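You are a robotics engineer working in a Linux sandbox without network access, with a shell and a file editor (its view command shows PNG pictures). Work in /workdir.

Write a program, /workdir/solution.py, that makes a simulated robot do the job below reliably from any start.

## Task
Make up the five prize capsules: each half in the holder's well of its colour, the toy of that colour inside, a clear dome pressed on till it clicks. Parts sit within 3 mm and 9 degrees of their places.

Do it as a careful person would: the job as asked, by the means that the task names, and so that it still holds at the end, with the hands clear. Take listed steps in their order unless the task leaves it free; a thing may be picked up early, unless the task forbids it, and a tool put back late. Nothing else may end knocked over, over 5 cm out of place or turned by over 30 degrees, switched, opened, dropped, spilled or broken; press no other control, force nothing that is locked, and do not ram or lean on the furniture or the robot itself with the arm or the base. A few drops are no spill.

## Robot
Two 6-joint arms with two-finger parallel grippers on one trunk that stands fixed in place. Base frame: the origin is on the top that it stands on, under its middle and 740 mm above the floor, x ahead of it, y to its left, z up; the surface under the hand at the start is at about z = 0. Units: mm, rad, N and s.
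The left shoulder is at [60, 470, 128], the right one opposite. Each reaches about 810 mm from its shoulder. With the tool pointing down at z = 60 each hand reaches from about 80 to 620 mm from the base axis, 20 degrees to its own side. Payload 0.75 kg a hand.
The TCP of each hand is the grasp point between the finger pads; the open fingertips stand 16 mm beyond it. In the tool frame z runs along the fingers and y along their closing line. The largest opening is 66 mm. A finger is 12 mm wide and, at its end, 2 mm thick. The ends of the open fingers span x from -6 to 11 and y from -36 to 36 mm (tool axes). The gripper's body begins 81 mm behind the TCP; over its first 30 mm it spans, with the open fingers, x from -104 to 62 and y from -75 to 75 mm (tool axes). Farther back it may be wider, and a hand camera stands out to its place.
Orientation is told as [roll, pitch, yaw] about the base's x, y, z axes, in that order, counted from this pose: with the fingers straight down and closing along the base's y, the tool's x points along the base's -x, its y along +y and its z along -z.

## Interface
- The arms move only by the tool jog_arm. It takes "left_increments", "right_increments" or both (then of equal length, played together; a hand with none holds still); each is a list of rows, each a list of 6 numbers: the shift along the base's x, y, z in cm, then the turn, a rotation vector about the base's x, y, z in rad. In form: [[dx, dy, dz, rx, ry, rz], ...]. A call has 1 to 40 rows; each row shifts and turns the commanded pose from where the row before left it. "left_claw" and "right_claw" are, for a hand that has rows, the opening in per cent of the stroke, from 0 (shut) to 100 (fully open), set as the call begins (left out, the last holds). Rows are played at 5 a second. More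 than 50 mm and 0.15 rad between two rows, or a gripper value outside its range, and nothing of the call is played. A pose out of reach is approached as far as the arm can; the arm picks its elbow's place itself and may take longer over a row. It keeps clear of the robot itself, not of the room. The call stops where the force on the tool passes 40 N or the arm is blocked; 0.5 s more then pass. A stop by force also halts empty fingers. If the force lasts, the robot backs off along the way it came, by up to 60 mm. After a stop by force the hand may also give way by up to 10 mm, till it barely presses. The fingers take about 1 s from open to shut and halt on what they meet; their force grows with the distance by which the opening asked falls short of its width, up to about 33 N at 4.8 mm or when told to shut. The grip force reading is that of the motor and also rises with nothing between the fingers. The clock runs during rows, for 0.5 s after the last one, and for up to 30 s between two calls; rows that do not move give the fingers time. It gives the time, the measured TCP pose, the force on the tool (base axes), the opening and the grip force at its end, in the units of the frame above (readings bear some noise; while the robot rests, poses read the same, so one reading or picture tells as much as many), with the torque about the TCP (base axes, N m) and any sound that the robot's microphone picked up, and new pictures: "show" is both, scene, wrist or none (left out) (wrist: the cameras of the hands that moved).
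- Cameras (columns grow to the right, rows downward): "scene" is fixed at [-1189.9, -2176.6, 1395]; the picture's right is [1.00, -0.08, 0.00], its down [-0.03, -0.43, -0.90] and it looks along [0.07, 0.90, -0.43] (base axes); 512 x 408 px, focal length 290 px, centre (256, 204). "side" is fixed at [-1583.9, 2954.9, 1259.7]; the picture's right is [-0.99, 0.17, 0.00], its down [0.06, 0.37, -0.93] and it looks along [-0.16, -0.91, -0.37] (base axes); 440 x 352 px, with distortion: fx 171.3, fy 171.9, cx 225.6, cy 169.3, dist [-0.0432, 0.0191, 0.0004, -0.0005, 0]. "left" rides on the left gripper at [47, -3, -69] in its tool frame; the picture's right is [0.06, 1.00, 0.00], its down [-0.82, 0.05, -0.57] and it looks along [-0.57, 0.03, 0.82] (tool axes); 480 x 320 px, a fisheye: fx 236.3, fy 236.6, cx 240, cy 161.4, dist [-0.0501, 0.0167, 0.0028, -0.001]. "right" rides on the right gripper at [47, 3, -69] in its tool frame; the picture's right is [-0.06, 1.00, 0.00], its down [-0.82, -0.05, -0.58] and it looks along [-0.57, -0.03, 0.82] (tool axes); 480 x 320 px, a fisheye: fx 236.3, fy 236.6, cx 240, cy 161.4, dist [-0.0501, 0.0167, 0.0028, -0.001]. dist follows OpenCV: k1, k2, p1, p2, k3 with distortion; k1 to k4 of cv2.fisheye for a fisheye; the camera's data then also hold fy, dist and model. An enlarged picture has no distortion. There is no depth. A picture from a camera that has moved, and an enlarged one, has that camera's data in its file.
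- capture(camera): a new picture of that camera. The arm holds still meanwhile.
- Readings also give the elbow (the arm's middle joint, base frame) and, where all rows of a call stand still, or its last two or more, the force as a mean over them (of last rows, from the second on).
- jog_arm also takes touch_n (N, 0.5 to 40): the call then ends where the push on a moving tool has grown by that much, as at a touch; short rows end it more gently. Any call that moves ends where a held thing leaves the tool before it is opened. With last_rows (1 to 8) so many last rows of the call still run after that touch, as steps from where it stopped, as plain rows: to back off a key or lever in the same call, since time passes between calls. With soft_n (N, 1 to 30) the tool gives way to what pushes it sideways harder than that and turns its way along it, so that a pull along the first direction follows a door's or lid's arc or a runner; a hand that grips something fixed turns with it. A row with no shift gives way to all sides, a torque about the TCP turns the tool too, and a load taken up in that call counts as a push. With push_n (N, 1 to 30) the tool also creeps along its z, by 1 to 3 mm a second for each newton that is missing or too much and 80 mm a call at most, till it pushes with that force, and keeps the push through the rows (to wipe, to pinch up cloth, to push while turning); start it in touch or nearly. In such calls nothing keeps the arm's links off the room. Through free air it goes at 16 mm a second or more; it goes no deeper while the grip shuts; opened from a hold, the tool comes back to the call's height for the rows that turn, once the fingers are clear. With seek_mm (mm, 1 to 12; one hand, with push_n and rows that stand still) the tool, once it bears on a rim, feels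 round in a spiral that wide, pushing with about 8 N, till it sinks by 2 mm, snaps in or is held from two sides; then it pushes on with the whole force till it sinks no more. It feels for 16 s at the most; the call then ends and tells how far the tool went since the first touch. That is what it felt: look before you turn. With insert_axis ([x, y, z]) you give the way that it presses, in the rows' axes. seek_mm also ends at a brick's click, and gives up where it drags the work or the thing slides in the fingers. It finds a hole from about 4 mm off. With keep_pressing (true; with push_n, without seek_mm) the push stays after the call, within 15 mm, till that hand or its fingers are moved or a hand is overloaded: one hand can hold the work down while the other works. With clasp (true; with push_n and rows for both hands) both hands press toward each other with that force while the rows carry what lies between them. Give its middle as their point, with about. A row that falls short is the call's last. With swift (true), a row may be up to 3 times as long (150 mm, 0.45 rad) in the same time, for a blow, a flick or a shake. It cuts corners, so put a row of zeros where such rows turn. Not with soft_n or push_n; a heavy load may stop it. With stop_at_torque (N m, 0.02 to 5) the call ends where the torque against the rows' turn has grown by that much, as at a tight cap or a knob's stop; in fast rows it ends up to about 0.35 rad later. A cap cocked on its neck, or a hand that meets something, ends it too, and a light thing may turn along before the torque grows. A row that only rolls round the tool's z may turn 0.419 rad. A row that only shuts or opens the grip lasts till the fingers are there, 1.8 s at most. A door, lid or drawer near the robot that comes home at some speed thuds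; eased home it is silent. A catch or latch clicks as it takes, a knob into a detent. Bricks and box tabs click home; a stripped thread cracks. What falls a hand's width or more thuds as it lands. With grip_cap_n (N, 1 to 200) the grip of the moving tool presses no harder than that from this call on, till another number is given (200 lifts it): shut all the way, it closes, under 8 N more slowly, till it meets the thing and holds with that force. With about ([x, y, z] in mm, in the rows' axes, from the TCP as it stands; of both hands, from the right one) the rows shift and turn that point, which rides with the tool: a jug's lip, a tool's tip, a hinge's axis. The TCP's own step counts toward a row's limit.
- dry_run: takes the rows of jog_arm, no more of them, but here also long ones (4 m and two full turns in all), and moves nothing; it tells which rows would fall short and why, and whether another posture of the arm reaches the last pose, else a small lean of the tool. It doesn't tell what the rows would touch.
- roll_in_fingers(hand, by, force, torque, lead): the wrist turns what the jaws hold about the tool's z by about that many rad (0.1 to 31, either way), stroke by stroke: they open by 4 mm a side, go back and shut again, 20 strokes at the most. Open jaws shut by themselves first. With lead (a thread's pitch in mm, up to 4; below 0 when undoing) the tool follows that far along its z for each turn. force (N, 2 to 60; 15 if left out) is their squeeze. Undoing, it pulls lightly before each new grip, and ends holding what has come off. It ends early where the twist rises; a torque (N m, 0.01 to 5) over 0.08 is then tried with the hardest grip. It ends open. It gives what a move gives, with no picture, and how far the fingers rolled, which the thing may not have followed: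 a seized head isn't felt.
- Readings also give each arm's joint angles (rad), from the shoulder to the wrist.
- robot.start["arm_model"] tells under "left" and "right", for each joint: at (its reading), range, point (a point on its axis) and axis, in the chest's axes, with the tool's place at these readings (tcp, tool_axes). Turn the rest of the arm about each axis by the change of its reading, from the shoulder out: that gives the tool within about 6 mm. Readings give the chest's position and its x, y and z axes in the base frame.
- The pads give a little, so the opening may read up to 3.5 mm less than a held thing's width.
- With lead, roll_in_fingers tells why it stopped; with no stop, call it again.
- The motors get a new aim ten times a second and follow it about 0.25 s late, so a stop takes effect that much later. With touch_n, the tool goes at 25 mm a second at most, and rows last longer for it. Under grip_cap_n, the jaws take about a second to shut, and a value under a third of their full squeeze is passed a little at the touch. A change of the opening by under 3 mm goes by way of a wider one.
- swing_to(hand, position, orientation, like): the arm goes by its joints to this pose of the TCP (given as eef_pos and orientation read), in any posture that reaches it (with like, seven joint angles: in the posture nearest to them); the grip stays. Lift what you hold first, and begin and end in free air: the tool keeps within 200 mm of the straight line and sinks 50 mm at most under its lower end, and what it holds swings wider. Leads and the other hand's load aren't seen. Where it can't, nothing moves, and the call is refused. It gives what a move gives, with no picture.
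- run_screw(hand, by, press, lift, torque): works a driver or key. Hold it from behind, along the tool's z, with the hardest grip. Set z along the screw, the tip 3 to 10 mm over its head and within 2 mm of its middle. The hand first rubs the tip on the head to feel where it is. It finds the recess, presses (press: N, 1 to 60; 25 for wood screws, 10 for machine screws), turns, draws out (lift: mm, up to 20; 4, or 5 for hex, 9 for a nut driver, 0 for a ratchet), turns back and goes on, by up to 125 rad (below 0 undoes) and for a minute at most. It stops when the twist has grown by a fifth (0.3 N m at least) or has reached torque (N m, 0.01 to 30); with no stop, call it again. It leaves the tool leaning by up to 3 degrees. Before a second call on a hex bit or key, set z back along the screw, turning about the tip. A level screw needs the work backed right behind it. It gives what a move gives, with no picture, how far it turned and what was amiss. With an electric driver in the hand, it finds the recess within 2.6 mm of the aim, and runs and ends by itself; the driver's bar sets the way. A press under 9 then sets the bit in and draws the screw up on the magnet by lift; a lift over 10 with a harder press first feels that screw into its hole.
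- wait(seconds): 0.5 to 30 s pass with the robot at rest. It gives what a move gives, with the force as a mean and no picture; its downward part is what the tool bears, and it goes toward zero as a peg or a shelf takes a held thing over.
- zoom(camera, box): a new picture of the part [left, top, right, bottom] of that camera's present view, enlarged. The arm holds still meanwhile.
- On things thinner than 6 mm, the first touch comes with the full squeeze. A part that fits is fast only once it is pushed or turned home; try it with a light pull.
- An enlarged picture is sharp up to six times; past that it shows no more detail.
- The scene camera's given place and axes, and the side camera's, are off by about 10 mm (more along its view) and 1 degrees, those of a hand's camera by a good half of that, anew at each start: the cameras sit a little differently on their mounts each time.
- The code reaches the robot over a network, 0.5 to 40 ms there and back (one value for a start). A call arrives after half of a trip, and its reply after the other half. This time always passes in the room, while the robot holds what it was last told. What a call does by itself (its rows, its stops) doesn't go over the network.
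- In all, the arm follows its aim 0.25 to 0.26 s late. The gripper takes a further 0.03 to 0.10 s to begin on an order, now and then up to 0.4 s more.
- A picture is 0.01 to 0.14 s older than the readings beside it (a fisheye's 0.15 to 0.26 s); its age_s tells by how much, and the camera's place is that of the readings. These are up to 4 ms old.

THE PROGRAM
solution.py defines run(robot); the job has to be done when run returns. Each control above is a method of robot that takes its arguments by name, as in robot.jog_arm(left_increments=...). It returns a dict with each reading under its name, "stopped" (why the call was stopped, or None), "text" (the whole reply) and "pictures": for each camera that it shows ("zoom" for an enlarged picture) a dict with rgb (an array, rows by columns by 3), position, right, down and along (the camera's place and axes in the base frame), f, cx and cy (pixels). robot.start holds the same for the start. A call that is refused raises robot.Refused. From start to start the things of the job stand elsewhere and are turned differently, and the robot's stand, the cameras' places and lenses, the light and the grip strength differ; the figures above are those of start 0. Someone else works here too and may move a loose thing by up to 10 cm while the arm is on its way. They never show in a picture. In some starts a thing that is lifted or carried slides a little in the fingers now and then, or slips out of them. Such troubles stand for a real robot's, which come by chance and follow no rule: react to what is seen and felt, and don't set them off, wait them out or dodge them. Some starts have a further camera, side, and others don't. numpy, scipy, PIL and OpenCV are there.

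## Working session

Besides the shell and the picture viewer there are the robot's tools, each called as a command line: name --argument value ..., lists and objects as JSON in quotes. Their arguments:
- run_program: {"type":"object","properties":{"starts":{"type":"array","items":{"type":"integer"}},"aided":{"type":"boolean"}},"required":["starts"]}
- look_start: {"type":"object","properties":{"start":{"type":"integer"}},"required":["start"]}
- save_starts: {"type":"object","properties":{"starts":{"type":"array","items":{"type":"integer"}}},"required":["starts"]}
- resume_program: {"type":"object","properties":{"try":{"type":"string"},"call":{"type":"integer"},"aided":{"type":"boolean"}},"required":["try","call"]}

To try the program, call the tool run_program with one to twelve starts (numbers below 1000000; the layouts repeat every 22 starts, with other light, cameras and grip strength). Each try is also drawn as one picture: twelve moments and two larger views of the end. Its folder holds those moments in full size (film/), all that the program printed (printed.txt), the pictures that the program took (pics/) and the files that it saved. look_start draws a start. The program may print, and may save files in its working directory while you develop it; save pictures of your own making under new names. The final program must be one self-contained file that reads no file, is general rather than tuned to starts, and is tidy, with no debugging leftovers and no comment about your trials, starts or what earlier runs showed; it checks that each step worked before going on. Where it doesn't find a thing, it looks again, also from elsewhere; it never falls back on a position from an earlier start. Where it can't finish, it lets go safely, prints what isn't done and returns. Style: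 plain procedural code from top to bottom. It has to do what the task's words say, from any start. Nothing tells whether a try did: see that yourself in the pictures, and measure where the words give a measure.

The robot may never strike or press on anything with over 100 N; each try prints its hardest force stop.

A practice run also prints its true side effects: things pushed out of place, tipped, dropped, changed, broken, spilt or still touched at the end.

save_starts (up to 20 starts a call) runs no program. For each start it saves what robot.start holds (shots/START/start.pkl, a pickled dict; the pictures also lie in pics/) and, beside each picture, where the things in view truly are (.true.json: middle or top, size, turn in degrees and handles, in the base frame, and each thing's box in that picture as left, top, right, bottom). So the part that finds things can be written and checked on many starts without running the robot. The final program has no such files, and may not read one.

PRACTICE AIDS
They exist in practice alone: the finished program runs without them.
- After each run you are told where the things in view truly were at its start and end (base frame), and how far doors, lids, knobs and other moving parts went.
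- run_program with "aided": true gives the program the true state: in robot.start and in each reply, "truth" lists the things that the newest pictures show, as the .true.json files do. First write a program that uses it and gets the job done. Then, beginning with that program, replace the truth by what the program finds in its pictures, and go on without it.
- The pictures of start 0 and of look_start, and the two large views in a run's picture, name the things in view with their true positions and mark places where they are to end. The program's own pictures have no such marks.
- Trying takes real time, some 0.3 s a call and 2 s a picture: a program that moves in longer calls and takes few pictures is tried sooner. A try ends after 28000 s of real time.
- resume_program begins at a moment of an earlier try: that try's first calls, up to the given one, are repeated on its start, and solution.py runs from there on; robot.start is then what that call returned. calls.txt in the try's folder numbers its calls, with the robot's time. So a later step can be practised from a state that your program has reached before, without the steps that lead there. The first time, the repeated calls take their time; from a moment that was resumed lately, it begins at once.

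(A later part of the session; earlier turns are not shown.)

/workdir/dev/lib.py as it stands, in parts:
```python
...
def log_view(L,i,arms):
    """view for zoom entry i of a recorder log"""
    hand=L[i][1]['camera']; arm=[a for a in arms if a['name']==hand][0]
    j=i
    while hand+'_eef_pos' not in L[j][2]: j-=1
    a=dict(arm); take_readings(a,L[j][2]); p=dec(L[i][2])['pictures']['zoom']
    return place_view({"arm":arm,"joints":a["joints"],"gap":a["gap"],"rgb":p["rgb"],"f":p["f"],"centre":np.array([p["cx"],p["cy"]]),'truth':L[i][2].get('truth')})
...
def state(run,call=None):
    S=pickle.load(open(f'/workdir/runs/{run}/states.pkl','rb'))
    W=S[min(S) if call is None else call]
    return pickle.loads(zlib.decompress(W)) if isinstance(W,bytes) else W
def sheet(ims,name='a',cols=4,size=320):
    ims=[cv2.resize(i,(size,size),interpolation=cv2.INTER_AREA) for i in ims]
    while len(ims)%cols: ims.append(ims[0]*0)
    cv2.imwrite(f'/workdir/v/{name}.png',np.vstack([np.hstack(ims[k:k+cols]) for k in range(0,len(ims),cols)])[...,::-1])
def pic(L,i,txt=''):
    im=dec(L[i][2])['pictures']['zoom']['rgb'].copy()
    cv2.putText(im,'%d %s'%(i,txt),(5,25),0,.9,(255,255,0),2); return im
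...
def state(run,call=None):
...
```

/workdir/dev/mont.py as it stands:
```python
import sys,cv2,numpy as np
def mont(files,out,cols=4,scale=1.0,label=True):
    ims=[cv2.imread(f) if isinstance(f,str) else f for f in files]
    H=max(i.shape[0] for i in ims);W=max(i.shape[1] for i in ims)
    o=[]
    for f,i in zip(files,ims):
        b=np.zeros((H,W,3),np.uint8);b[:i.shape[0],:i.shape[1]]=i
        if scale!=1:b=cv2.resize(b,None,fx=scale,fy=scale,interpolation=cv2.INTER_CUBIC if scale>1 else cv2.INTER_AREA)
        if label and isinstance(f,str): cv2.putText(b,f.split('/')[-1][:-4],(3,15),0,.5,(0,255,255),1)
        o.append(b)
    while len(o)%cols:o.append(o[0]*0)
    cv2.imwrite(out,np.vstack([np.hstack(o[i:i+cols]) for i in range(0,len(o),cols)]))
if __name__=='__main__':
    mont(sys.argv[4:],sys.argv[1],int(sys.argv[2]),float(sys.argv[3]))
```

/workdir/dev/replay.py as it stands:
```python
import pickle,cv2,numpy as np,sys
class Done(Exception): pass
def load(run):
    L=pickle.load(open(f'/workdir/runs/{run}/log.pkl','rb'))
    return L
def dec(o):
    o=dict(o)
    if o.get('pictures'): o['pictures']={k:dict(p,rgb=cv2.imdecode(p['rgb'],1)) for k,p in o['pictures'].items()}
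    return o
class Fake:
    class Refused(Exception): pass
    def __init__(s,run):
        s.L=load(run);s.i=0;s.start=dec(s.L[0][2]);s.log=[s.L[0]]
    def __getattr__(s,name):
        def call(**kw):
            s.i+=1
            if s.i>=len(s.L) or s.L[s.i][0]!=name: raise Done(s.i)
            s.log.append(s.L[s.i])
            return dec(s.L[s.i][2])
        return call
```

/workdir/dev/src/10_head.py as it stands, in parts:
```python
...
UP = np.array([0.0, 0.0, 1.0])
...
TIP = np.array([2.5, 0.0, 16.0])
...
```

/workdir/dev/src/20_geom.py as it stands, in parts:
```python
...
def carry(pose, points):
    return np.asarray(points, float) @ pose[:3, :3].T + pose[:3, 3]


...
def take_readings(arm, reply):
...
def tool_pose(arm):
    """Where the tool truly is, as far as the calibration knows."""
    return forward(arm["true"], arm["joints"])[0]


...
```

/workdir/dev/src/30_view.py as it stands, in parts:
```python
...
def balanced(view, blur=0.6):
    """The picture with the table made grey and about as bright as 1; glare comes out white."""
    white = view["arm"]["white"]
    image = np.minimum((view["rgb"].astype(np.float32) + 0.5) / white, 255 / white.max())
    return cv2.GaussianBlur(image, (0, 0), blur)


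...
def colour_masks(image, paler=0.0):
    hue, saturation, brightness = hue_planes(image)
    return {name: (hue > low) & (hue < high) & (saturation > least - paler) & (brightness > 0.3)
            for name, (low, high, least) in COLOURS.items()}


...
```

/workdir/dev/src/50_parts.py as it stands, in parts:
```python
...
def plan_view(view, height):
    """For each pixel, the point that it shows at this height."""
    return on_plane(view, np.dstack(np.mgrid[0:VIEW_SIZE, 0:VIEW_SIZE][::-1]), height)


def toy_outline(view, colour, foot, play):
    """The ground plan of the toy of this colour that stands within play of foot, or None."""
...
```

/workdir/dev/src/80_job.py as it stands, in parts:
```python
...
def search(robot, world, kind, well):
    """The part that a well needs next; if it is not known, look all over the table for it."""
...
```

```bash
cd /workdir/dev && cat > t41.py <<'EOF'
exec(open('lib.py').read())
import os,re
for run in sorted(os.listdir('../runs')):
    if not run.startswith('017'): continue
    L=load(run); arms=state(run)['arms']
    for i,(n,kw,o) in enumerate(L):
        if n!='jog_arm': continue
        h='left' if 'left_increments' in kw else 'right'
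        c=kw.get(h+'_claw')
        if c is None or not 15<c<45 or np.abs(kw[h+'_increments']).max()>0: continue
        arm=[x for x in arms if x['name']==h][0]; take_readings(arm,o)
        T=tool_pose(arm); tip=carry(T,TIP)
        near=[t for t in o['truth'] if 'holder' not in t['name'] and np.hypot(*(t['centre']-tip)[:2])<22]
        half=[t for t in near if 'half' in t['name']]; toy=[t for t in near if 'toy' in t['name']]
        if not half or not toy: continue
        prev=[x for x in L[:i] if x[0]=='jog_arm'][-1][2]
        nxt=[x for x in L[i+1:] if x[0]=='zoom'][0][2]
        e=[t for t in nxt['truth'] if t['name']==toy[0]['name']]
        off=(np.array(toy[0]['centre'])-half[0]['centre'])
        print(run[9:],i,toy[0]['name'][4:].ljust(4),'gap %.1f->%.1f short %.1f'%(prev[h+'_finger_gap'],o[h+'_finger_gap'],c*.66-o[h+'_finger_gap']),'tipz %.0f'%tip[2],'stop' if prev['stopped'] else '    ','off',(off@T[:3,:3])[:2].round(0),'z',toy[0]['centre'][2],'end',[(t['centre'][2],t['tilt']) for t in e], half[0]['tilt'] or '')
EOF
python3 t41.py
```

```text
10 257 car  gap 14.1->15.5 short 2.2 tipz 31      off [-1.  0.] z 25.0 end [(25.0, 0)] 
10 286 duck gap 14.5->18.5 short -0.4 tipz 32      off [0. 2.] z 27.0 end [(27.0, 0)] 
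10 314 frog gap 22.3->25.2 short 0.7 tipz 38      off [0. 0.] z 25.0 end [(25.0, 0)] 1
10 347 die  gap 18.3->21.0 short 0.9 tipz 34      off [-0. -0.] z 26.0 end [(26.0, 0)] 1
10 374 pig  gap 15.1->16.6 short 2.1 tipz 32      off [ 0. -1.] z 27.0 end [(26.0, 0)] 2
11 250 car  gap 13.8->14.3 short 3.1 tipz 29      off [0. 0.] z 27.0 end [(25.0, 0)] 
11 276 duck gap 10.7->15.6 short 0.2 tipz 32 stop off [-1. -0.] z 27.0 end [(27.0, 0)] 
11 357 die  gap 18.2->21.3 short 0.5 tipz 35      off [-2.  0.] z 26.0 end [(26.0, 0)] 1
11 385 pig  gap 15.1->18.7 short 0.0 tipz 35      off [-1. -4.] z 27.0 end [(26.0, 0)] 2
11 416 frog gap 21.3->21.6 short 3.3 tipz 34      off [1. 4.] z 23.0 end [(23.0, 138)] 1
14 617 car  gap 13.9->15.5 short 2.0 tipz 28      off [0. 0.] z 25.0 end [(25.0, 0)] 
14 672 die  gap 18.3->22.3 short -0.4 tipz 38      off [-1.  0.] z 26.0 end [(26.0, 0)] 
14 710 pig  gap 14.9->16.6 short 1.9 tipz 30      off [-1. -0.] z 26.0 end [(26.0, 0)] 
14 760 duck gap 15.1->18.1 short 0.6 tipz 31      off [-1.  1.] z 28.0 end [(27.0, 0)] 1
15 257 car  gap 14.3->16.7 short 1.2 tipz 30      off [-0.  0.] z 25.0 end [(25.0, 0)] 
15 285 duck gap 13.5->15.9 short 1.2 tipz 29      off [-1. -0.] z 28.0 end [(27.0, 0)] 1
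15 317 frog gap 21.3->24.8 short 0.4 tipz 38      off [-1.  1.] z 25.0 end [(25.0, 0)] 2
15 344 die  gap 18.1->18.6 short 3.1 tipz 36 stop off [ 3. -0.] z 33.0 end [(87.0, 0)] 1
16 273 car  gap 13.0->16.9 short -0.1 tipz 30      off [0. 0.] z 25.0 end [(25.0, 0)] 
16 302 duck gap 13.4->16.5 short 0.7 tipz 30      off [ 0. -1.] z 27.0 end [(27.0, 0)] 1
16 352 frog gap 22.0->25.7 short -0.1 tipz 39      off [0. 0.] z 25.0 end [(25.0, 0)] 
16 382 die  gap 18.3->19.1 short 2.8 tipz 32      off [0. 0.] z 26.0 end [(26.0, 0)] 
16 430 pig  gap 15.2->16.5 short 2.3 tipz 31      off [-1. -1.] z 26.0 end [(26.0, 0)] 1
17 228 car  gap 14.3->15.3 short 2.6 tipz 29      off [0. 0.] z 25.0 end [(25.0, 0)] 
17 333 frog gap 21.8->22.8 short 2.6 tipz 35      off [-0.  1.] z 25.0 end [(25.0, 0)] 
17 385 die  gap 18.4->21.8 short 0.2 tipz 35      off [ 1. -0.] z 26.0 end [(26.0, 0)] 1
17 442 pig  gap 15.0->17.0 short 1.6 tipz 31      off [3. 1.] z 26.0 end [(26.0, 0)] 
18 303 car  gap 13.9->17.0 short 0.5 tipz 30      off [-1. -1.] z 25.0 end [(25.0, 0)] 
18 357 duck gap 14.6->18.7 short -0.5 tipz 32      off [1. 1.] z 27.0 end [(27.0, 0)] 
18 411 frog gap 21.1->22.8 short 1.9 tipz 35      off [ 1. -0.] z 25.0 end [(25.0, 0)] 1
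18 467 die  gap 18.4->20.7 short 1.3 tipz 37      off [-1.  1.] z 26.0 end [(26.0, 0)] 
18 498 pig  gap 15.0->15.3 short 3.3 tipz 32      off [ 1. -1.] z 30.0 end [(26.0, 0)] 2
19 288 car  gap 13.8->17.3 short 0.1 tipz 31      off [0. 0.] z 25.0 end [(25.0, 0)] 1
19 315 duck gap 12.2->15.5 short 1.0 tipz 29      off [ 1. -2.] z 27.0 end [(27.0, 0)] 1
19 347 frog gap 21.4->23.5 short 1.7 tipz 35      off [ 0. -1.] z 25.0 end [(25.0, 0)] 
19 380 die  gap 18.4->21.4 short 0.6 tipz 34      off [1. 1.] z 25.0 end [(26.0, 0)] 
19 409 pig  gap 15.0->17.3 short 1.3 tipz 31      off [3. 0.] z 27.0 end [(26.0, 0)] 1
20 278 car  gap 14.1->15.2 short 2.5 tipz 32      off [ 0. -0.] z 25.0 end [(25.0, 0)] 
20 335 duck gap 13.8->16.8 short 0.7 tipz 30      off [-0.  2.] z 27.0 end [(27.0, 0)] 1
20 392 frog gap 21.8->23.4 short 2.0 tipz 35      off [-1. -1.] z 25.0 end [(25.0, 0)] 2
20 425 die  gap 18.2->20.0 short 1.8 tipz 32      off [-0. -0.] z 26.0 end [(26.0, 0)] 
20 488 pig  gap 15.0->15.7 short 2.9 tipz 30      off [ 1. -0.] z 30.0 end [(23.0, 92)] 
21 327 car  gap 14.0->17.6 short 0.0 tipz 31      off [0. 0.] z 25.0 end [(25.0, 0)] 
21 354 duck gap 13.4->17.4 short -0.1 tipz 30      off [-1.  0.] z 27.0 end [(27.0, 0)] 
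21 382 frog gap 21.0->24.6 short 0.0 tipz 37      off [ 0. -1.] z 25.0 end [(25.0, 0)] 1
21 502 pig  gap 14.0->17.6 short 0.0 tipz 32      off [-1. -2.] z 26.0 end [(26.0, 0)] 
7 270 car  gap 14.4->18.0 short 0.0 tipz 32      off [-0. -0.] z 25.0 end [(25.0, 0)] 
7 340 duck gap 14.4->15.0 short 3.3 tipz 28      off [ 1. -1.] z 28.0 end [(27.0, 0)] 2
7 370 frog gap 21.6->22.8 short 2.4 tipz 35      off [-1. -1.] z 25.0 end [(25.0, 0)] 
7 423 die  gap 18.0->19.5 short 2.1 tipz 34      off [-1. -0.] z 26.0 end [(26.0, 0)] 1
7 496 pig  gap 15.0->15.6 short 3.0 tipz 34      off [-1.  1.] z 35.0 end [(23.0, 92)] 
9 272 car  gap 13.3->13.9 short 3.0 tipz 29      off [0. 0.] z 25.0 end [(25.0, 0)] 1
9 303 duck gap 13.9->17.1 short 0.4 tipz 32      off [1. 0.] z 27.0 end [(27.0, 0)] 
9 336 frog gap 21.1->25.1 short -0.1 tipz 37      off [-2.  0.] z 25.0 end [(25.0, 0)] 
9 388 die  gap 18.3->21.4 short 0.5 tipz 34      off [ 2. -0.] z 26.0 end [(26.0, 0)] 
9 418 pig  gap 14.9->17.4 short 1.1 tipz 32      off [-2.  0.] z 26.0 end [(26.0, 0)] 1
```

```bash
cd /workdir/dev && ./dl 017_start21 384 412 170; cat > t42.py <<'EOF'
exec(open('lib.py').read())
L=load('017_start21'); W=state('017_start21'); arms=W['arms']
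ims=[]
for i in [i for i in range(386,430) if L[i][0]=='zoom'][:8]:
    v=log_view(L,i,arms)
    if v['f']<200: continue
    foot=np.array([575.,-23,0]); colour='blue'; play=5
    image, middle = balanced(v, 1.0), foot + UP * 10
    away = np.linalg.norm(plan_view(v, middle[2]) - middle, axis=2)
    masks = colour_masks(image, 0.1); own = masks.pop(colour)
    vivid = own | (image.min(2) < 0.55 * image.max(2)) & (image.max(2) > 0.5) & ~np.any(list(masks.values()), 0)
    vivid = cv2.morphologyEx((vivid & (away < 36)).astype(np.uint8), cv2.MORPH_OPEN, np.ones((3, 3)))
    o=pic(L,i); ims.append(o.copy()); o[vivid>0]=(255,0,0); o[(vivid>0)&own]=(0,255,0); ims.append(o)
    s=middle-v['camera'][:3,3]; print(i,np.linalg.norm(s[:2])/-s[2], toy_outline(v,colour,foot,play) is not None)
sheet(ims[:8])
EOF
python3 t42.py
```

```text
[386] fit_round -> 0.54 P[296.4,-22.2,10.2]tilt0.5 d [0.1,-0.4,-0.8]
[386] seen_in_well -> (half toy) [296.3,-21.8,11.] ((half [296.,-22.,28.] 85.00 0) (frog [296.,-23.,25.] -25.00 0))
[386] fit_part -> DONE
[386] fit_part ========= toy blue t=534
[386] plan_grip -> [571.7,-27.5,0.] right lean 0.56 roll 0.00 twist 0.00 False 13.84
[389] measure_part -> True [574.7,-26.1,0.] (( die [575.,-23.,10.] 106.00 0))
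[389] visit_part -> True
[389] plan_grip -> [574.7,-26.1,0.] right lean 0.55 roll 0.13 twist -0.36 False 17.73
[394] settle -> [-0.9,-0.6,-1.6] spare 23
[396] measure_part -> False [574.2,-25.8,0.] (( die [575.,-23.,10.] 106.00 0))
[397] close_on -> False 35.80
[397] plan_grip -> [574.2,-25.8,0.] right lean 0.55 roll 0.13 twist -0.36 False 20.70
[400] measure_part -> True [574.6,-26.3,0.] (( die [575.,-23.,10.] 106.00 0))
[400] visit_part -> True
[400] plan_grip -> [574.6,-26.3,0.] right lean 0.56 roll 0.00 twist -0.24 False 20.45
[403] settle -> [0.6,-0.1,-1.8] spare 16
[405] measure_part -> False [574.1,-25.9,0.] (( die [575.,-23.,10.] 106.00 0))
[406] close_on -> False 38.10
[406] plan_grip -> [574.1,-25.9,0.] right lean 0.56 roll 0.00 twist -0.24 False 23.41
[409] measure_part -> True [574.4,-26.1,0.] (( die [575.,-23.,10.] 106.00 0))
[409] visit_part -> True
[409] plan_grip -> [574.4,-26.1,0.] right lean 0.56 roll 0.00 twist -0.24 False 23.47
386 1.817337502203227 False
389 0.9402811273873095 True
396 1.7780559880847004 False
400 0.8210720217188928 True
405 1.780553805268513 False
```

View /workdir/v/a.png

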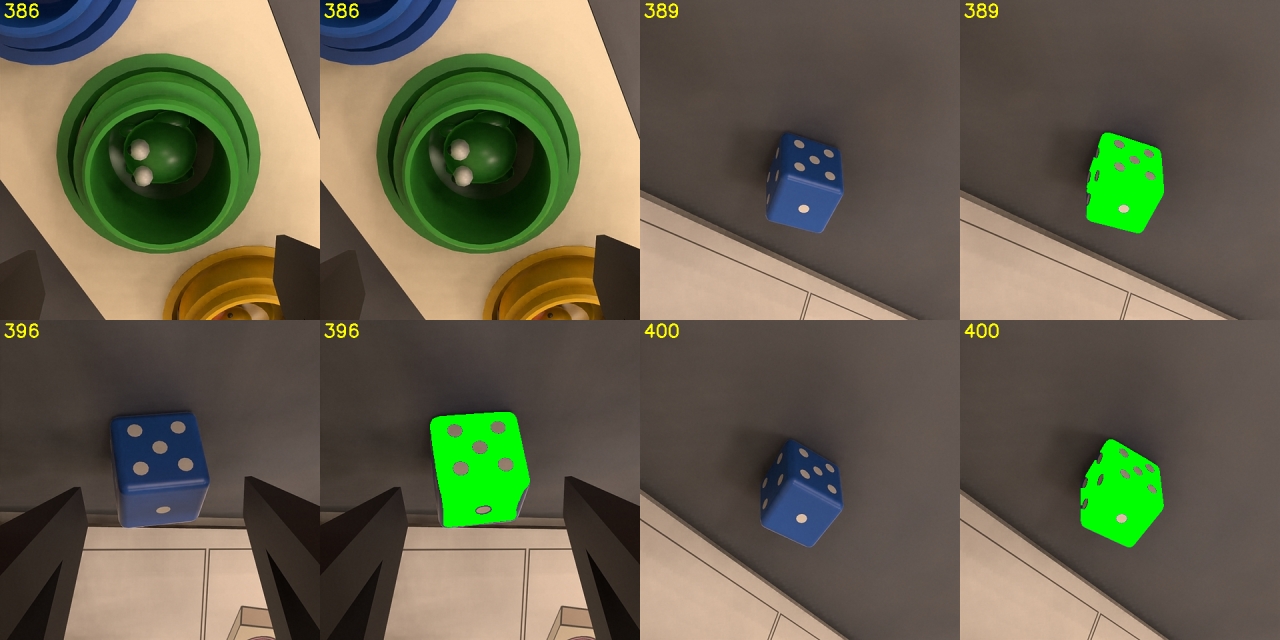

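```bash
cd /workdir/dev && head -3 ../runs/017_start7/dbg.txt | cut -c1-1200; ./dl 017_start7 500 2000 130 | grep -E "=====|plan_grip|visit_part|TROUBLE|look_round|fit_round -> 0.[0-2]" | awk '/plan_grip/{printf "%s %s ",$1,$4} /visit_part/{printf "%s; ",$4} /=====|TROUBLE/{print "\n"$0} /fit_round/{printf "(%s) ",$4} /look_round/{printf "LR "}' | cut -c1-900; python3 - <<'EOF'
import pickle
from replay import *
L=load('017_start7')
print([(t['name'][-4:],t['centre'][:2]) for t in L[0][2]['truth']])
EOF
```

```text
[64] set_up -> P[363.7,-48.5,0.]tilt0.0 ([-0.7,-0.1,-0.2,2.7,-0.3,-0.3,-0.1,0.2] [-1.1,0.2,-0.2,2.1,1.3,-2.9,0.,-0.3]) (8 8) 
 ((half green [404.,433.]) (toy red [282.,351.]) (toy yellow [379.,156.]) (dome 0.05 [84.,597.]) (dome 0.05 [126.,591.]) (dome 0.05 [174.,399.]) (half blue [489.,95.]) (toy pink [393.,-189.]) (dome 0.11 [384.,96.]) (dome 0.06 [513.,33.]) (dome 0.05 [570.,183.]) (toy blue [314.,73.]) (toy green [424.,-350.]) (dome 0.11 [273.,228.]) (half pink [88.,185.]) (half red [116.,-154.]) (dome 0.05 [63.,66.]) (dome 0.04 [126.,36.]) (dome 0.12 [243.,72.]) (dome 0.04 [72.,123.]) (dome 0.06 [135.,-36.]) (dome 0.04 [186.,441.]) (half yellow [272.,-258.]) (dome 0.04 [138.,-555.]) (dome 0.04 [354.,-372.]) (dome 0.04 [474.,-132.]) (dome 0.04 [90.,-99.]) (dome 0.05 [99.,-294.]) (dome 0.05 [102.,-219.]) (dome 0.04 [177.,-465.]))
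[64] fit_part ========= half red t=92

[500] fit_part ========= dome red t=675
[500] [105.,-210.,0.] (0.13) LR False; [505] [102.,-270.,0.] (0.14) LR False; [510] [468.,-357.,0.] (0.12) LR False; [515] [153.,48.,0.] (0.14) LR False; [522] [240.,78.,0.] True; [525] [239.2,71.2,-0.2] 
[551] fit_part ========= dome yellow t=738
[551] [291.,39.,0.] (0.15) LR False; [560] [378.,96.,0.] True; [563] [378.,94.8,-0.6] 
[584] fit_part ========= dome green t=786
[584] [273.,228.,0.] True; [587] [274.8,227.,0.] [605] [210.,40.,0.] True; [610] [209.8,41.4,-0.4] [626] [310.,-240.,0.] True; [629] [311.2,-240.2,-0.4] 
[652] fit_part ========= dome blue t=879
[652] [429.,-192.,0.] (0.11) False; [655] [78.,246.,0.] (0.10) False; [660] [135.,-36.,0.] True; [665] [135.4,-37.4,-1.4] [683] [130.,0.,0.] True; [686] [130.2,0.,-1.4] [704] [330.,-280.,0.] True; [707] [331.4,-280.4,-0.4] 
[731] fit_part ========= dome pink t=982
[731] [123.,-96.,0.] (0.11) False; [735] [513.,33.,0.] (0.15) False; [740] [321.,78.,0.] (0.12) False; [745] [126.,-363.,0.] (0.14) False; [750] [87.,-345.,0.] (0.14) False; [755] [393.,330.,0.] (0.11) False; 
[760] fit_part TROUBLE it could not be taken and seated

[764] fit_part ========= dome pink t=1030
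[764] [240.,102.,0.] (0.11) False; [767] [159.,-243.,0.] (0.11) False; [772] [84.,597.,0.] (0.16) False; [778] [-15.,621.,0.] (0.18) LR False; [785] [126.,591.,0.] (0.13) False; [789] [60.,597.,0.] (0.19) LR False; 
[797] fit_part TROUBLE it could not be taken and seated

[800] fit_part ========= dome pink t=1073
[800] [39.,-285.,0.] (0.13) LR False; [805] [99.,-297.,0.] LR False; [810] [99.,-345.,0.] (0.15) LR False; [816] [48.,-348.,0.] (0.14) False; [820] [147.,-327.,0.] (0.13) False; [825] [102.,-297.,0.] True; [830] [99.,-292.2,-1.2] 
[('lder', [363.0, -47.0]), ('half', [114.0, -157.0]), (' car', [282.0, 351.0]), ('half', [270.0, -257.0]), ('duck', [379.0, 157.0]), ('half', [401.0, 433.0]), ('frog', [426.0, -349.0]), ('half', [485.0, 99.0]), (' die', [312.0, 74.0]), (' pig', [394.0, -187.0]), ('dome', [238.0, 73.0]), ('dome', [135.0, -39.0]), ('dome', [101.0, -293.0]), ('dome', [273.0, 229.0]), ('dome', [376.0, 96.0]), ('flet', [655.0, -5.0])]
```

```bash
cd /workdir/dev && for r in 7 9 10 11 16 18 19 20; do echo "== $r"; grep -B5 "line_up -> False" ../runs/017_start$r/dbg.txt | grep -E "close_on|measure_held|line_up|=====" | cut -c1-110 | head -12; done
```

```text
== 7
[296] close_on -> True 27.90 P[2.7,0.,26.1]tilt4.2
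[298] line_up -> False
[437] close_on -> True 25.50 P[5.3,0.,24.4]tilt12.0
[439] line_up -> False
[616] close_on -> True 47.70 P[1.5,0.,17.2]tilt0.2
[617] line_up -> False
[674] close_on -> True 47.70 P[3.6,0.,17.9]tilt8.3
[675] line_up -> False
[694] close_on -> True 48.00 P[4.2,0.,17.9]tilt8.3
[695] line_up -> False
== 9
[236] close_on -> True 28.20 P[3.1,0.,24.9]tilt0.2
[238] line_up -> False
== 10
[391] close_on -> True 47.70 P[2.3,0.,16.]tilt0.1
[392] line_up -> False
[475] measure_held -> True P[2.3,-0.1,17.7]tilt0.8
[476] line_up -> False
[562] measure_held -> True P[2.2,0.,17.8]tilt0.9
[563] line_up -> False
== 11
[453] close_on -> True 47.80 P[2.1,0.,16.4]tilt0.2
[454] line_up -> False
== 16
[237] close_on -> True 28.40 P[2.5,0.,24.1]tilt0.2
[239] line_up -> False
[395] close_on -> True 25.30 P[3.8,0.,25.8]tilt0.1
[397] line_up -> False
== 18
[608] measure_held -> True P[1.8,-0.,17.3]tilt0.2
[609] line_up -> False
== 19
[232] close_on -> True 28.20 P[4.1,0.,26.2]tilt0.2
[234] line_up -> False
[253] close_on -> True 28.20 P[2.9,0.,25.7]tilt0.4
[255] line_up -> False
== 20
[442] close_on -> True 25.30 P[2.5,0.,24.8]tilt0.7
[444] line_up -> False
```

```bash
cd /workdir/dev && cat > t43.py <<'EOF'
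import re,glob,numpy as np
rows=[]
for f in sorted(glob.glob('../runs/017_*/dbg.txt')):
    kind=None; ls=open(f).read().split('\n')
    for k,l in enumerate(ls):
        m=re.search(r'========= (\w+)',l)
        if m: kind=m[1]
        m=re.search(r'plan_grip -> \[(.*?)\] \w+ lean ([\d.]+)',l)
        if m: z0=float(m[1].split(',')[2]); lean=float(m[2])
        m=re.search(r'settle -> \[(.*?)\]',l)
        if m: se=float(m[1].split(',')[2])
        m=re.search(r'measure_part -> True \[(.*?)\]',l)
        if m: z1=float(m[1].split(',')[2])
        m=re.search(r'close_on -> True [\d.]+ P\[(.*?)\]',l)
        if m and kind!='toy':
            hz=float(m[1].split(',')[2]); mh=[x for x in ls[k:k+8] if 'measure_held -> True' in x]
            h2=float(re.search(r'P\[(.*?)\]',mh[0])[1].split(',')[2]) if mh else np.nan
            rows.append((kind=='dome',lean,z0,z1,se,hz-16,h2-16))
R=np.array(rows,float)
np.set_printoptions(precision=1,suppress=True,linewidth=200)
for d in (0,1):
    r=R[(R[:,0]==d)&(R[:,1]<.1)]
    print(d,len(r)); 
    for j,n in zip(range(2,7),('z seen from above','z seen between','settle err(goal-tip)','tip height at grip','tip height later')): print('  ',n,np.nanpercentile(r[:,j],[0,10,50,90,100]))
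EOF
python3 t43.py; ./dl 017_start19 222 275 150 | grep -E "plan_grip|close_on|put_down|measure_part"; ./dl 017_start10 465 478 150
```

```text
0 59
   z seen from above [-3.  -1.2 -0.6  0.4  1. ]
   z seen between [-3.  -1.  -0.2  0.4  1.2]
   settle err(goal-tip) [-1.7 -0.6  0.8  2.   2.7]
   tip height at grip [14.  15.  16.1 18.3 19.9]
   tip height later [13.7 15.  16.2 18.7 21.8]
1 59
   z seen from above [-2.2 -1.2 -0.6  0.2  2. ]
   z seen between [-1.8 -0.6 -0.2  0.4  2.4]
   settle err(goal-tip) [-1.5 -1.   0.9  2.1  3. ]
   tip height at grip [0.  2.  3.2 6.3 9.2]
   tip height later [0.  1.9 3.4 5.6 6.9]
[224] measure_part -> True [454.4,303.7,0.] (( car [447.,306.,9.] 70.00 0))
[224] plan_grip -> [454.4,303.7,0.] left lean 0.00 roll 0.00 twist 0.17 True 25.00
[231] measure_part -> True [454.,303.8,0.] (( car [447.,306.,9.] 70.00 0))
[232] close_on -> True 28.20 P[4.1,0.,26.2]tilt0.2
[234] put_down
[243] plan_grip -> [410.,320.,0.] left lean 0.00 roll 0.00 twist 0.00 True 0.00
[246] measure_part -> True [407.6,321.9,0.] (( car [400.,324.,9.] 67.00 0))
[246] plan_grip -> [407.6,321.9,0.] left lean 0.00 roll 0.00 twist 0.13 True 25.32
[252] measure_part -> True [407.,321.8,0.] (( car [400.,324.,9.] 67.00 0))
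[253] close_on -> True 28.20 P[2.9,0.,25.7]tilt0.4
[255] put_down
[264] plan_grip -> [350.,320.,0.] left lean 0.00 roll 0.00 twist 0.00 True 0.00
[267] measure_part -> True [347.,322.4,0.] (( car [339.,325.,9.] 64.00 0))
[267] plan_grip -> [347.,322.4,0.] left lean 0.00 roll 0.00 twist -1.54 True 0.77
[272] measure_part -> True [347.2,322.6,0.] (( car [339.,325.,9.] 64.00 0))
[273] close_on -> True 13.80 P[3.2,0.,25.9]tilt0.1
[468] settle -> [0.9,-0.2,2.1] spare 41
[470] fit_round -> 0.56 P[291.4,-20.,-0.2]tilt0.0 d [-0.2,0.,0.6]
[470] measure_part -> True [291.4,-20.,-0.2] ((dome [288.,-18.,13.] -108.00 0))
[471] close_on -> True 48.10 P[1.9,0.,18.]tilt0.4
[475] fit_round -> 0.54 P[196.6,-57.1,91.1]tilt1.0 d [-0.2,0.4,0.2]
[475] fit_round -> 0.54 P[196.6,-57.1,91.1]tilt1.0 d [-0.2,0.4,0.2]
[475] measure_held -> True P[2.3,-0.1,17.7]tilt0.8
[476] fit_round -> 0.48 P[136.,-17.5,11.2]tilt0.0 d [0.,-0.6,-0.8]
[476] see_seat -> [0.,-0.6,-0.8]
[476] line_up -> False
[476] put_down
```

```bash
cd /workdir/dev && for r in 10 15 19 20; do echo "== $r"; grep -B7 -A6 "find_holder_again" ../runs/017_start$r/dbg.txt | grep -E "see_seat|find_holder|=====|fit_round" | cut -c1-90 | head -12; python3 - <<EOF
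from replay import *
L=load('017_start$r'); last=None
for i,(n,k,o) in enumerate(L):
    h=[(t['centre'],t['yaw']) for t in o.get('truth') or [] if 'holder' in t['name']]
    if h and h!=last: print(i,h,end=' '); last=h
print()
EOF
done 2>&1 | cut -c1-400; grep -h SHORT ../runs/017_start{11,15,18,19,20}/dbg.txt | cut -c1-220
```

```text
== 10
[441] fit_round -> 0.33 P[141.,-83.1,10.8]tilt0.0 d [0.4,0.,-1.2]
[441] see_seat -> None
[443] fit_round -> 0.51 P[166.7,-40.3,86.9]tilt1.3 d [0.1,-0.,0.2]
[443] fit_round -> 0.51 P[166.7,-40.3,86.9]tilt1.3 d [0.1,-0.,0.2]
[444] fit_round -> 0.34 P[140.8,-83.5,11.8]tilt0.0 d [0.2,-0.4,-0.2]
[444] see_seat -> None
[444] find_holder_again
[448] fit_round -> 0.52 P[213.,-86.,81.9]tilt2.0 d [0.1,0.3,-0.4]
[448] fit_round -> 0.52 P[213.,-86.,81.9]tilt2.0 d [0.1,0.3,-0.4]
[449] fit_round -> 0.66 P[140.2,-82.6,10.8]tilt0.0 d [-0.2,0.2,-1.2]
[449] see_seat -> [-0.2,0.2,-1.2]
0 [([133.0, -15.0, 14.0], 94.0)] 
== 15
[350] fit_round -> 0.52 P[284.7,-27.5,14.2]tilt4.6 d [-0.2,-1.,2.2]
[352] fit_round -> 0.46 P[285.6,-26.3,13.8]tilt3.2 d [0.6,0.3,1.8]
[352] find_holder_again
[356] fit_round -> 0.42 P[284.8,-27.3,13.2]tilt4.6 d [-0.4,-0.4,1.2]
[356] fit_part ========= half blue t=507
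[398] fit_round -> 0.36 P[285.2,-26.9,12.]tilt5.2 d [-0.,-0.,0.]
[400] fit_round -> 0.46 P[284.7,-26.5,13.2]tilt2.7 d [-0.5,0.3,1.2]
[400] find_holder_again
[404] fit_round -> 0.35 P[285.,-27.3,12.8]tilt4.3 d [0.,-0.5,0.8]
[404] fit_part ========= half blue t=586
[446] fit_round -> 0.37 P[282.6,-26.8,12.8]tilt0.9 d [-2.4,0.,0.8]
[448] fit_round -> 0.36 P[285.5,-27.3,14.2]tilt3.2 d [0.5,-0.5,2.2]
0 [([275.0, 34.0, 14.0], -81.0)] 
== 19
[539] fit_round -> 0.41 P[320.3,-47.7,11.]tilt0.0 d [-1.4,0.8,-1.]
[539] see_seat -> None
[541] fit_round -> 0.47 P[346.5,-5.2,91.1]tilt0.2 d [-0.1,-0.2,0.2]
[541] fit_round -> 0.47 P[346.5,-5.2,91.1]tilt0.2 d [-0.1,-0.2,0.2]
[542] fit_round -> 0.38 P[320.5,-48.1,11.6]tilt0.0 d [-1.2,0.4,-0.4]
[542] see_seat -> None
[542] find_holder_again
[546] fit_round -> 0.50 P[370.8,-50.,78.]tilt1.3 d [0.1,0.2,-0.2]
[546] fit_round -> 0.50 P[370.9,-50.1,77.9]tilt1.7 d [0.2,0.1,-0.2]
[547] fit_round -> 0.60 P[320.6,-47.3,11.]tilt0.0 d [-1.2,1.2,-1.]
[547] see_seat -> [-1.2,1.2,-1.]
0 [([315.0, 20.0, 14.0], -90.0)] 
== 20
[262] fit_round -> 0.37 P[294.6,240.7,12.4]tilt0.0 d [-0.8,0.4,0.4]
[262] see_seat -> None
[265] fit_round -> 0.31 P[295.2,240.7,10.8]tilt0.0 d [-0.2,0.4,-1.2]
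[265] see_seat -> None
[265] find_holder_again
[270] fit_round -> 0.64 P[294.7,240.,11.]tilt0.0 d [-0.4,0.2,-1.]
[270] see_seat -> [-0.4,0.2,-1.]
[468] fit_round -> 0.42 P[294.2,-22.6,12.2]tilt0.0 d [-1.4,1.6,0.2]
[468] see_seat -> None
[471] fit_round -> 0.39 P[294.2,-23.,11.6]tilt0.0 d [-1.4,1.2,-0.4]
[471] see_seat -> None
[471] find_holder_again
0 [([295.0, 110.0, 14.0], -90.0)] 
[238]    SHORT P[111.4,145.3,90.5]tilt0.3 [2.9,-1.9,19.9]  allow a turn about the tool's z of: [3.142, -2.793]
[146]    SHORT P[252.4,-469.9,246.]tilt0.0 [3.3,-1.,24.3] allow a turn about the tool's z of: [2.967, -2.967]
[583]    SHORT P[129.9,-1.7,46.]tilt0.0 [1.,6.2,19.5]  turn about the tool's z of: [1.222, -4.887]
[591]    SHORT P[131.6,5.1,46.]tilt0.0 [0.5,5.9,19.8] -4.538]
[718]    SHORT P[109.8,-62.2,84.3]tilt19.4 [1.7,3.5,20.7] 2.967, -2.967]
[221]    SHORT P[374.5,304.4,86.]tilt0.0 [1.1,0.3,21.4] allow a turn about the tool's z of: [2.967, -2.967]
[64]    SHORT P[252.7,-470.,246.]tilt0.0 [1.1,-0.8,20.2] allow a turn about the tool's z of: [2.967, -2.967]
[175]    SHORT P[275.9,247.7,86.]tilt0.0 [1.9,-0.4,21.3] allow a turn about the tool's z of: [2.967, -2.967]
[64]    SHORT P[252.6,-470.1,246.]tilt0.0 [3.1,-2.9,21.4] allow a turn about the tool's z of: [2.967, -2.967]
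[633]    SHORT P[376.7,-331.2,86.]tilt0.0 [3.2,5.2,21.4] allow a turn about the tool's z of: [3.316, -2.618]
```

```bash
cd /workdir/dev && cat > t44.py <<'EOF'
exec(open('lib.py').read())
ims=[]
for r,ii in ((10,(441,444,449)),(19,(539,542,547)),(20,(262,265,270,468,471))):
    L=load('017_start%d'%r)
    for i in ii: ims.append(pic(L,i,str(r)))
sheet(ims,size=256,cols=6)
EOF
python3 t44.py
```

```text
(no output)
```

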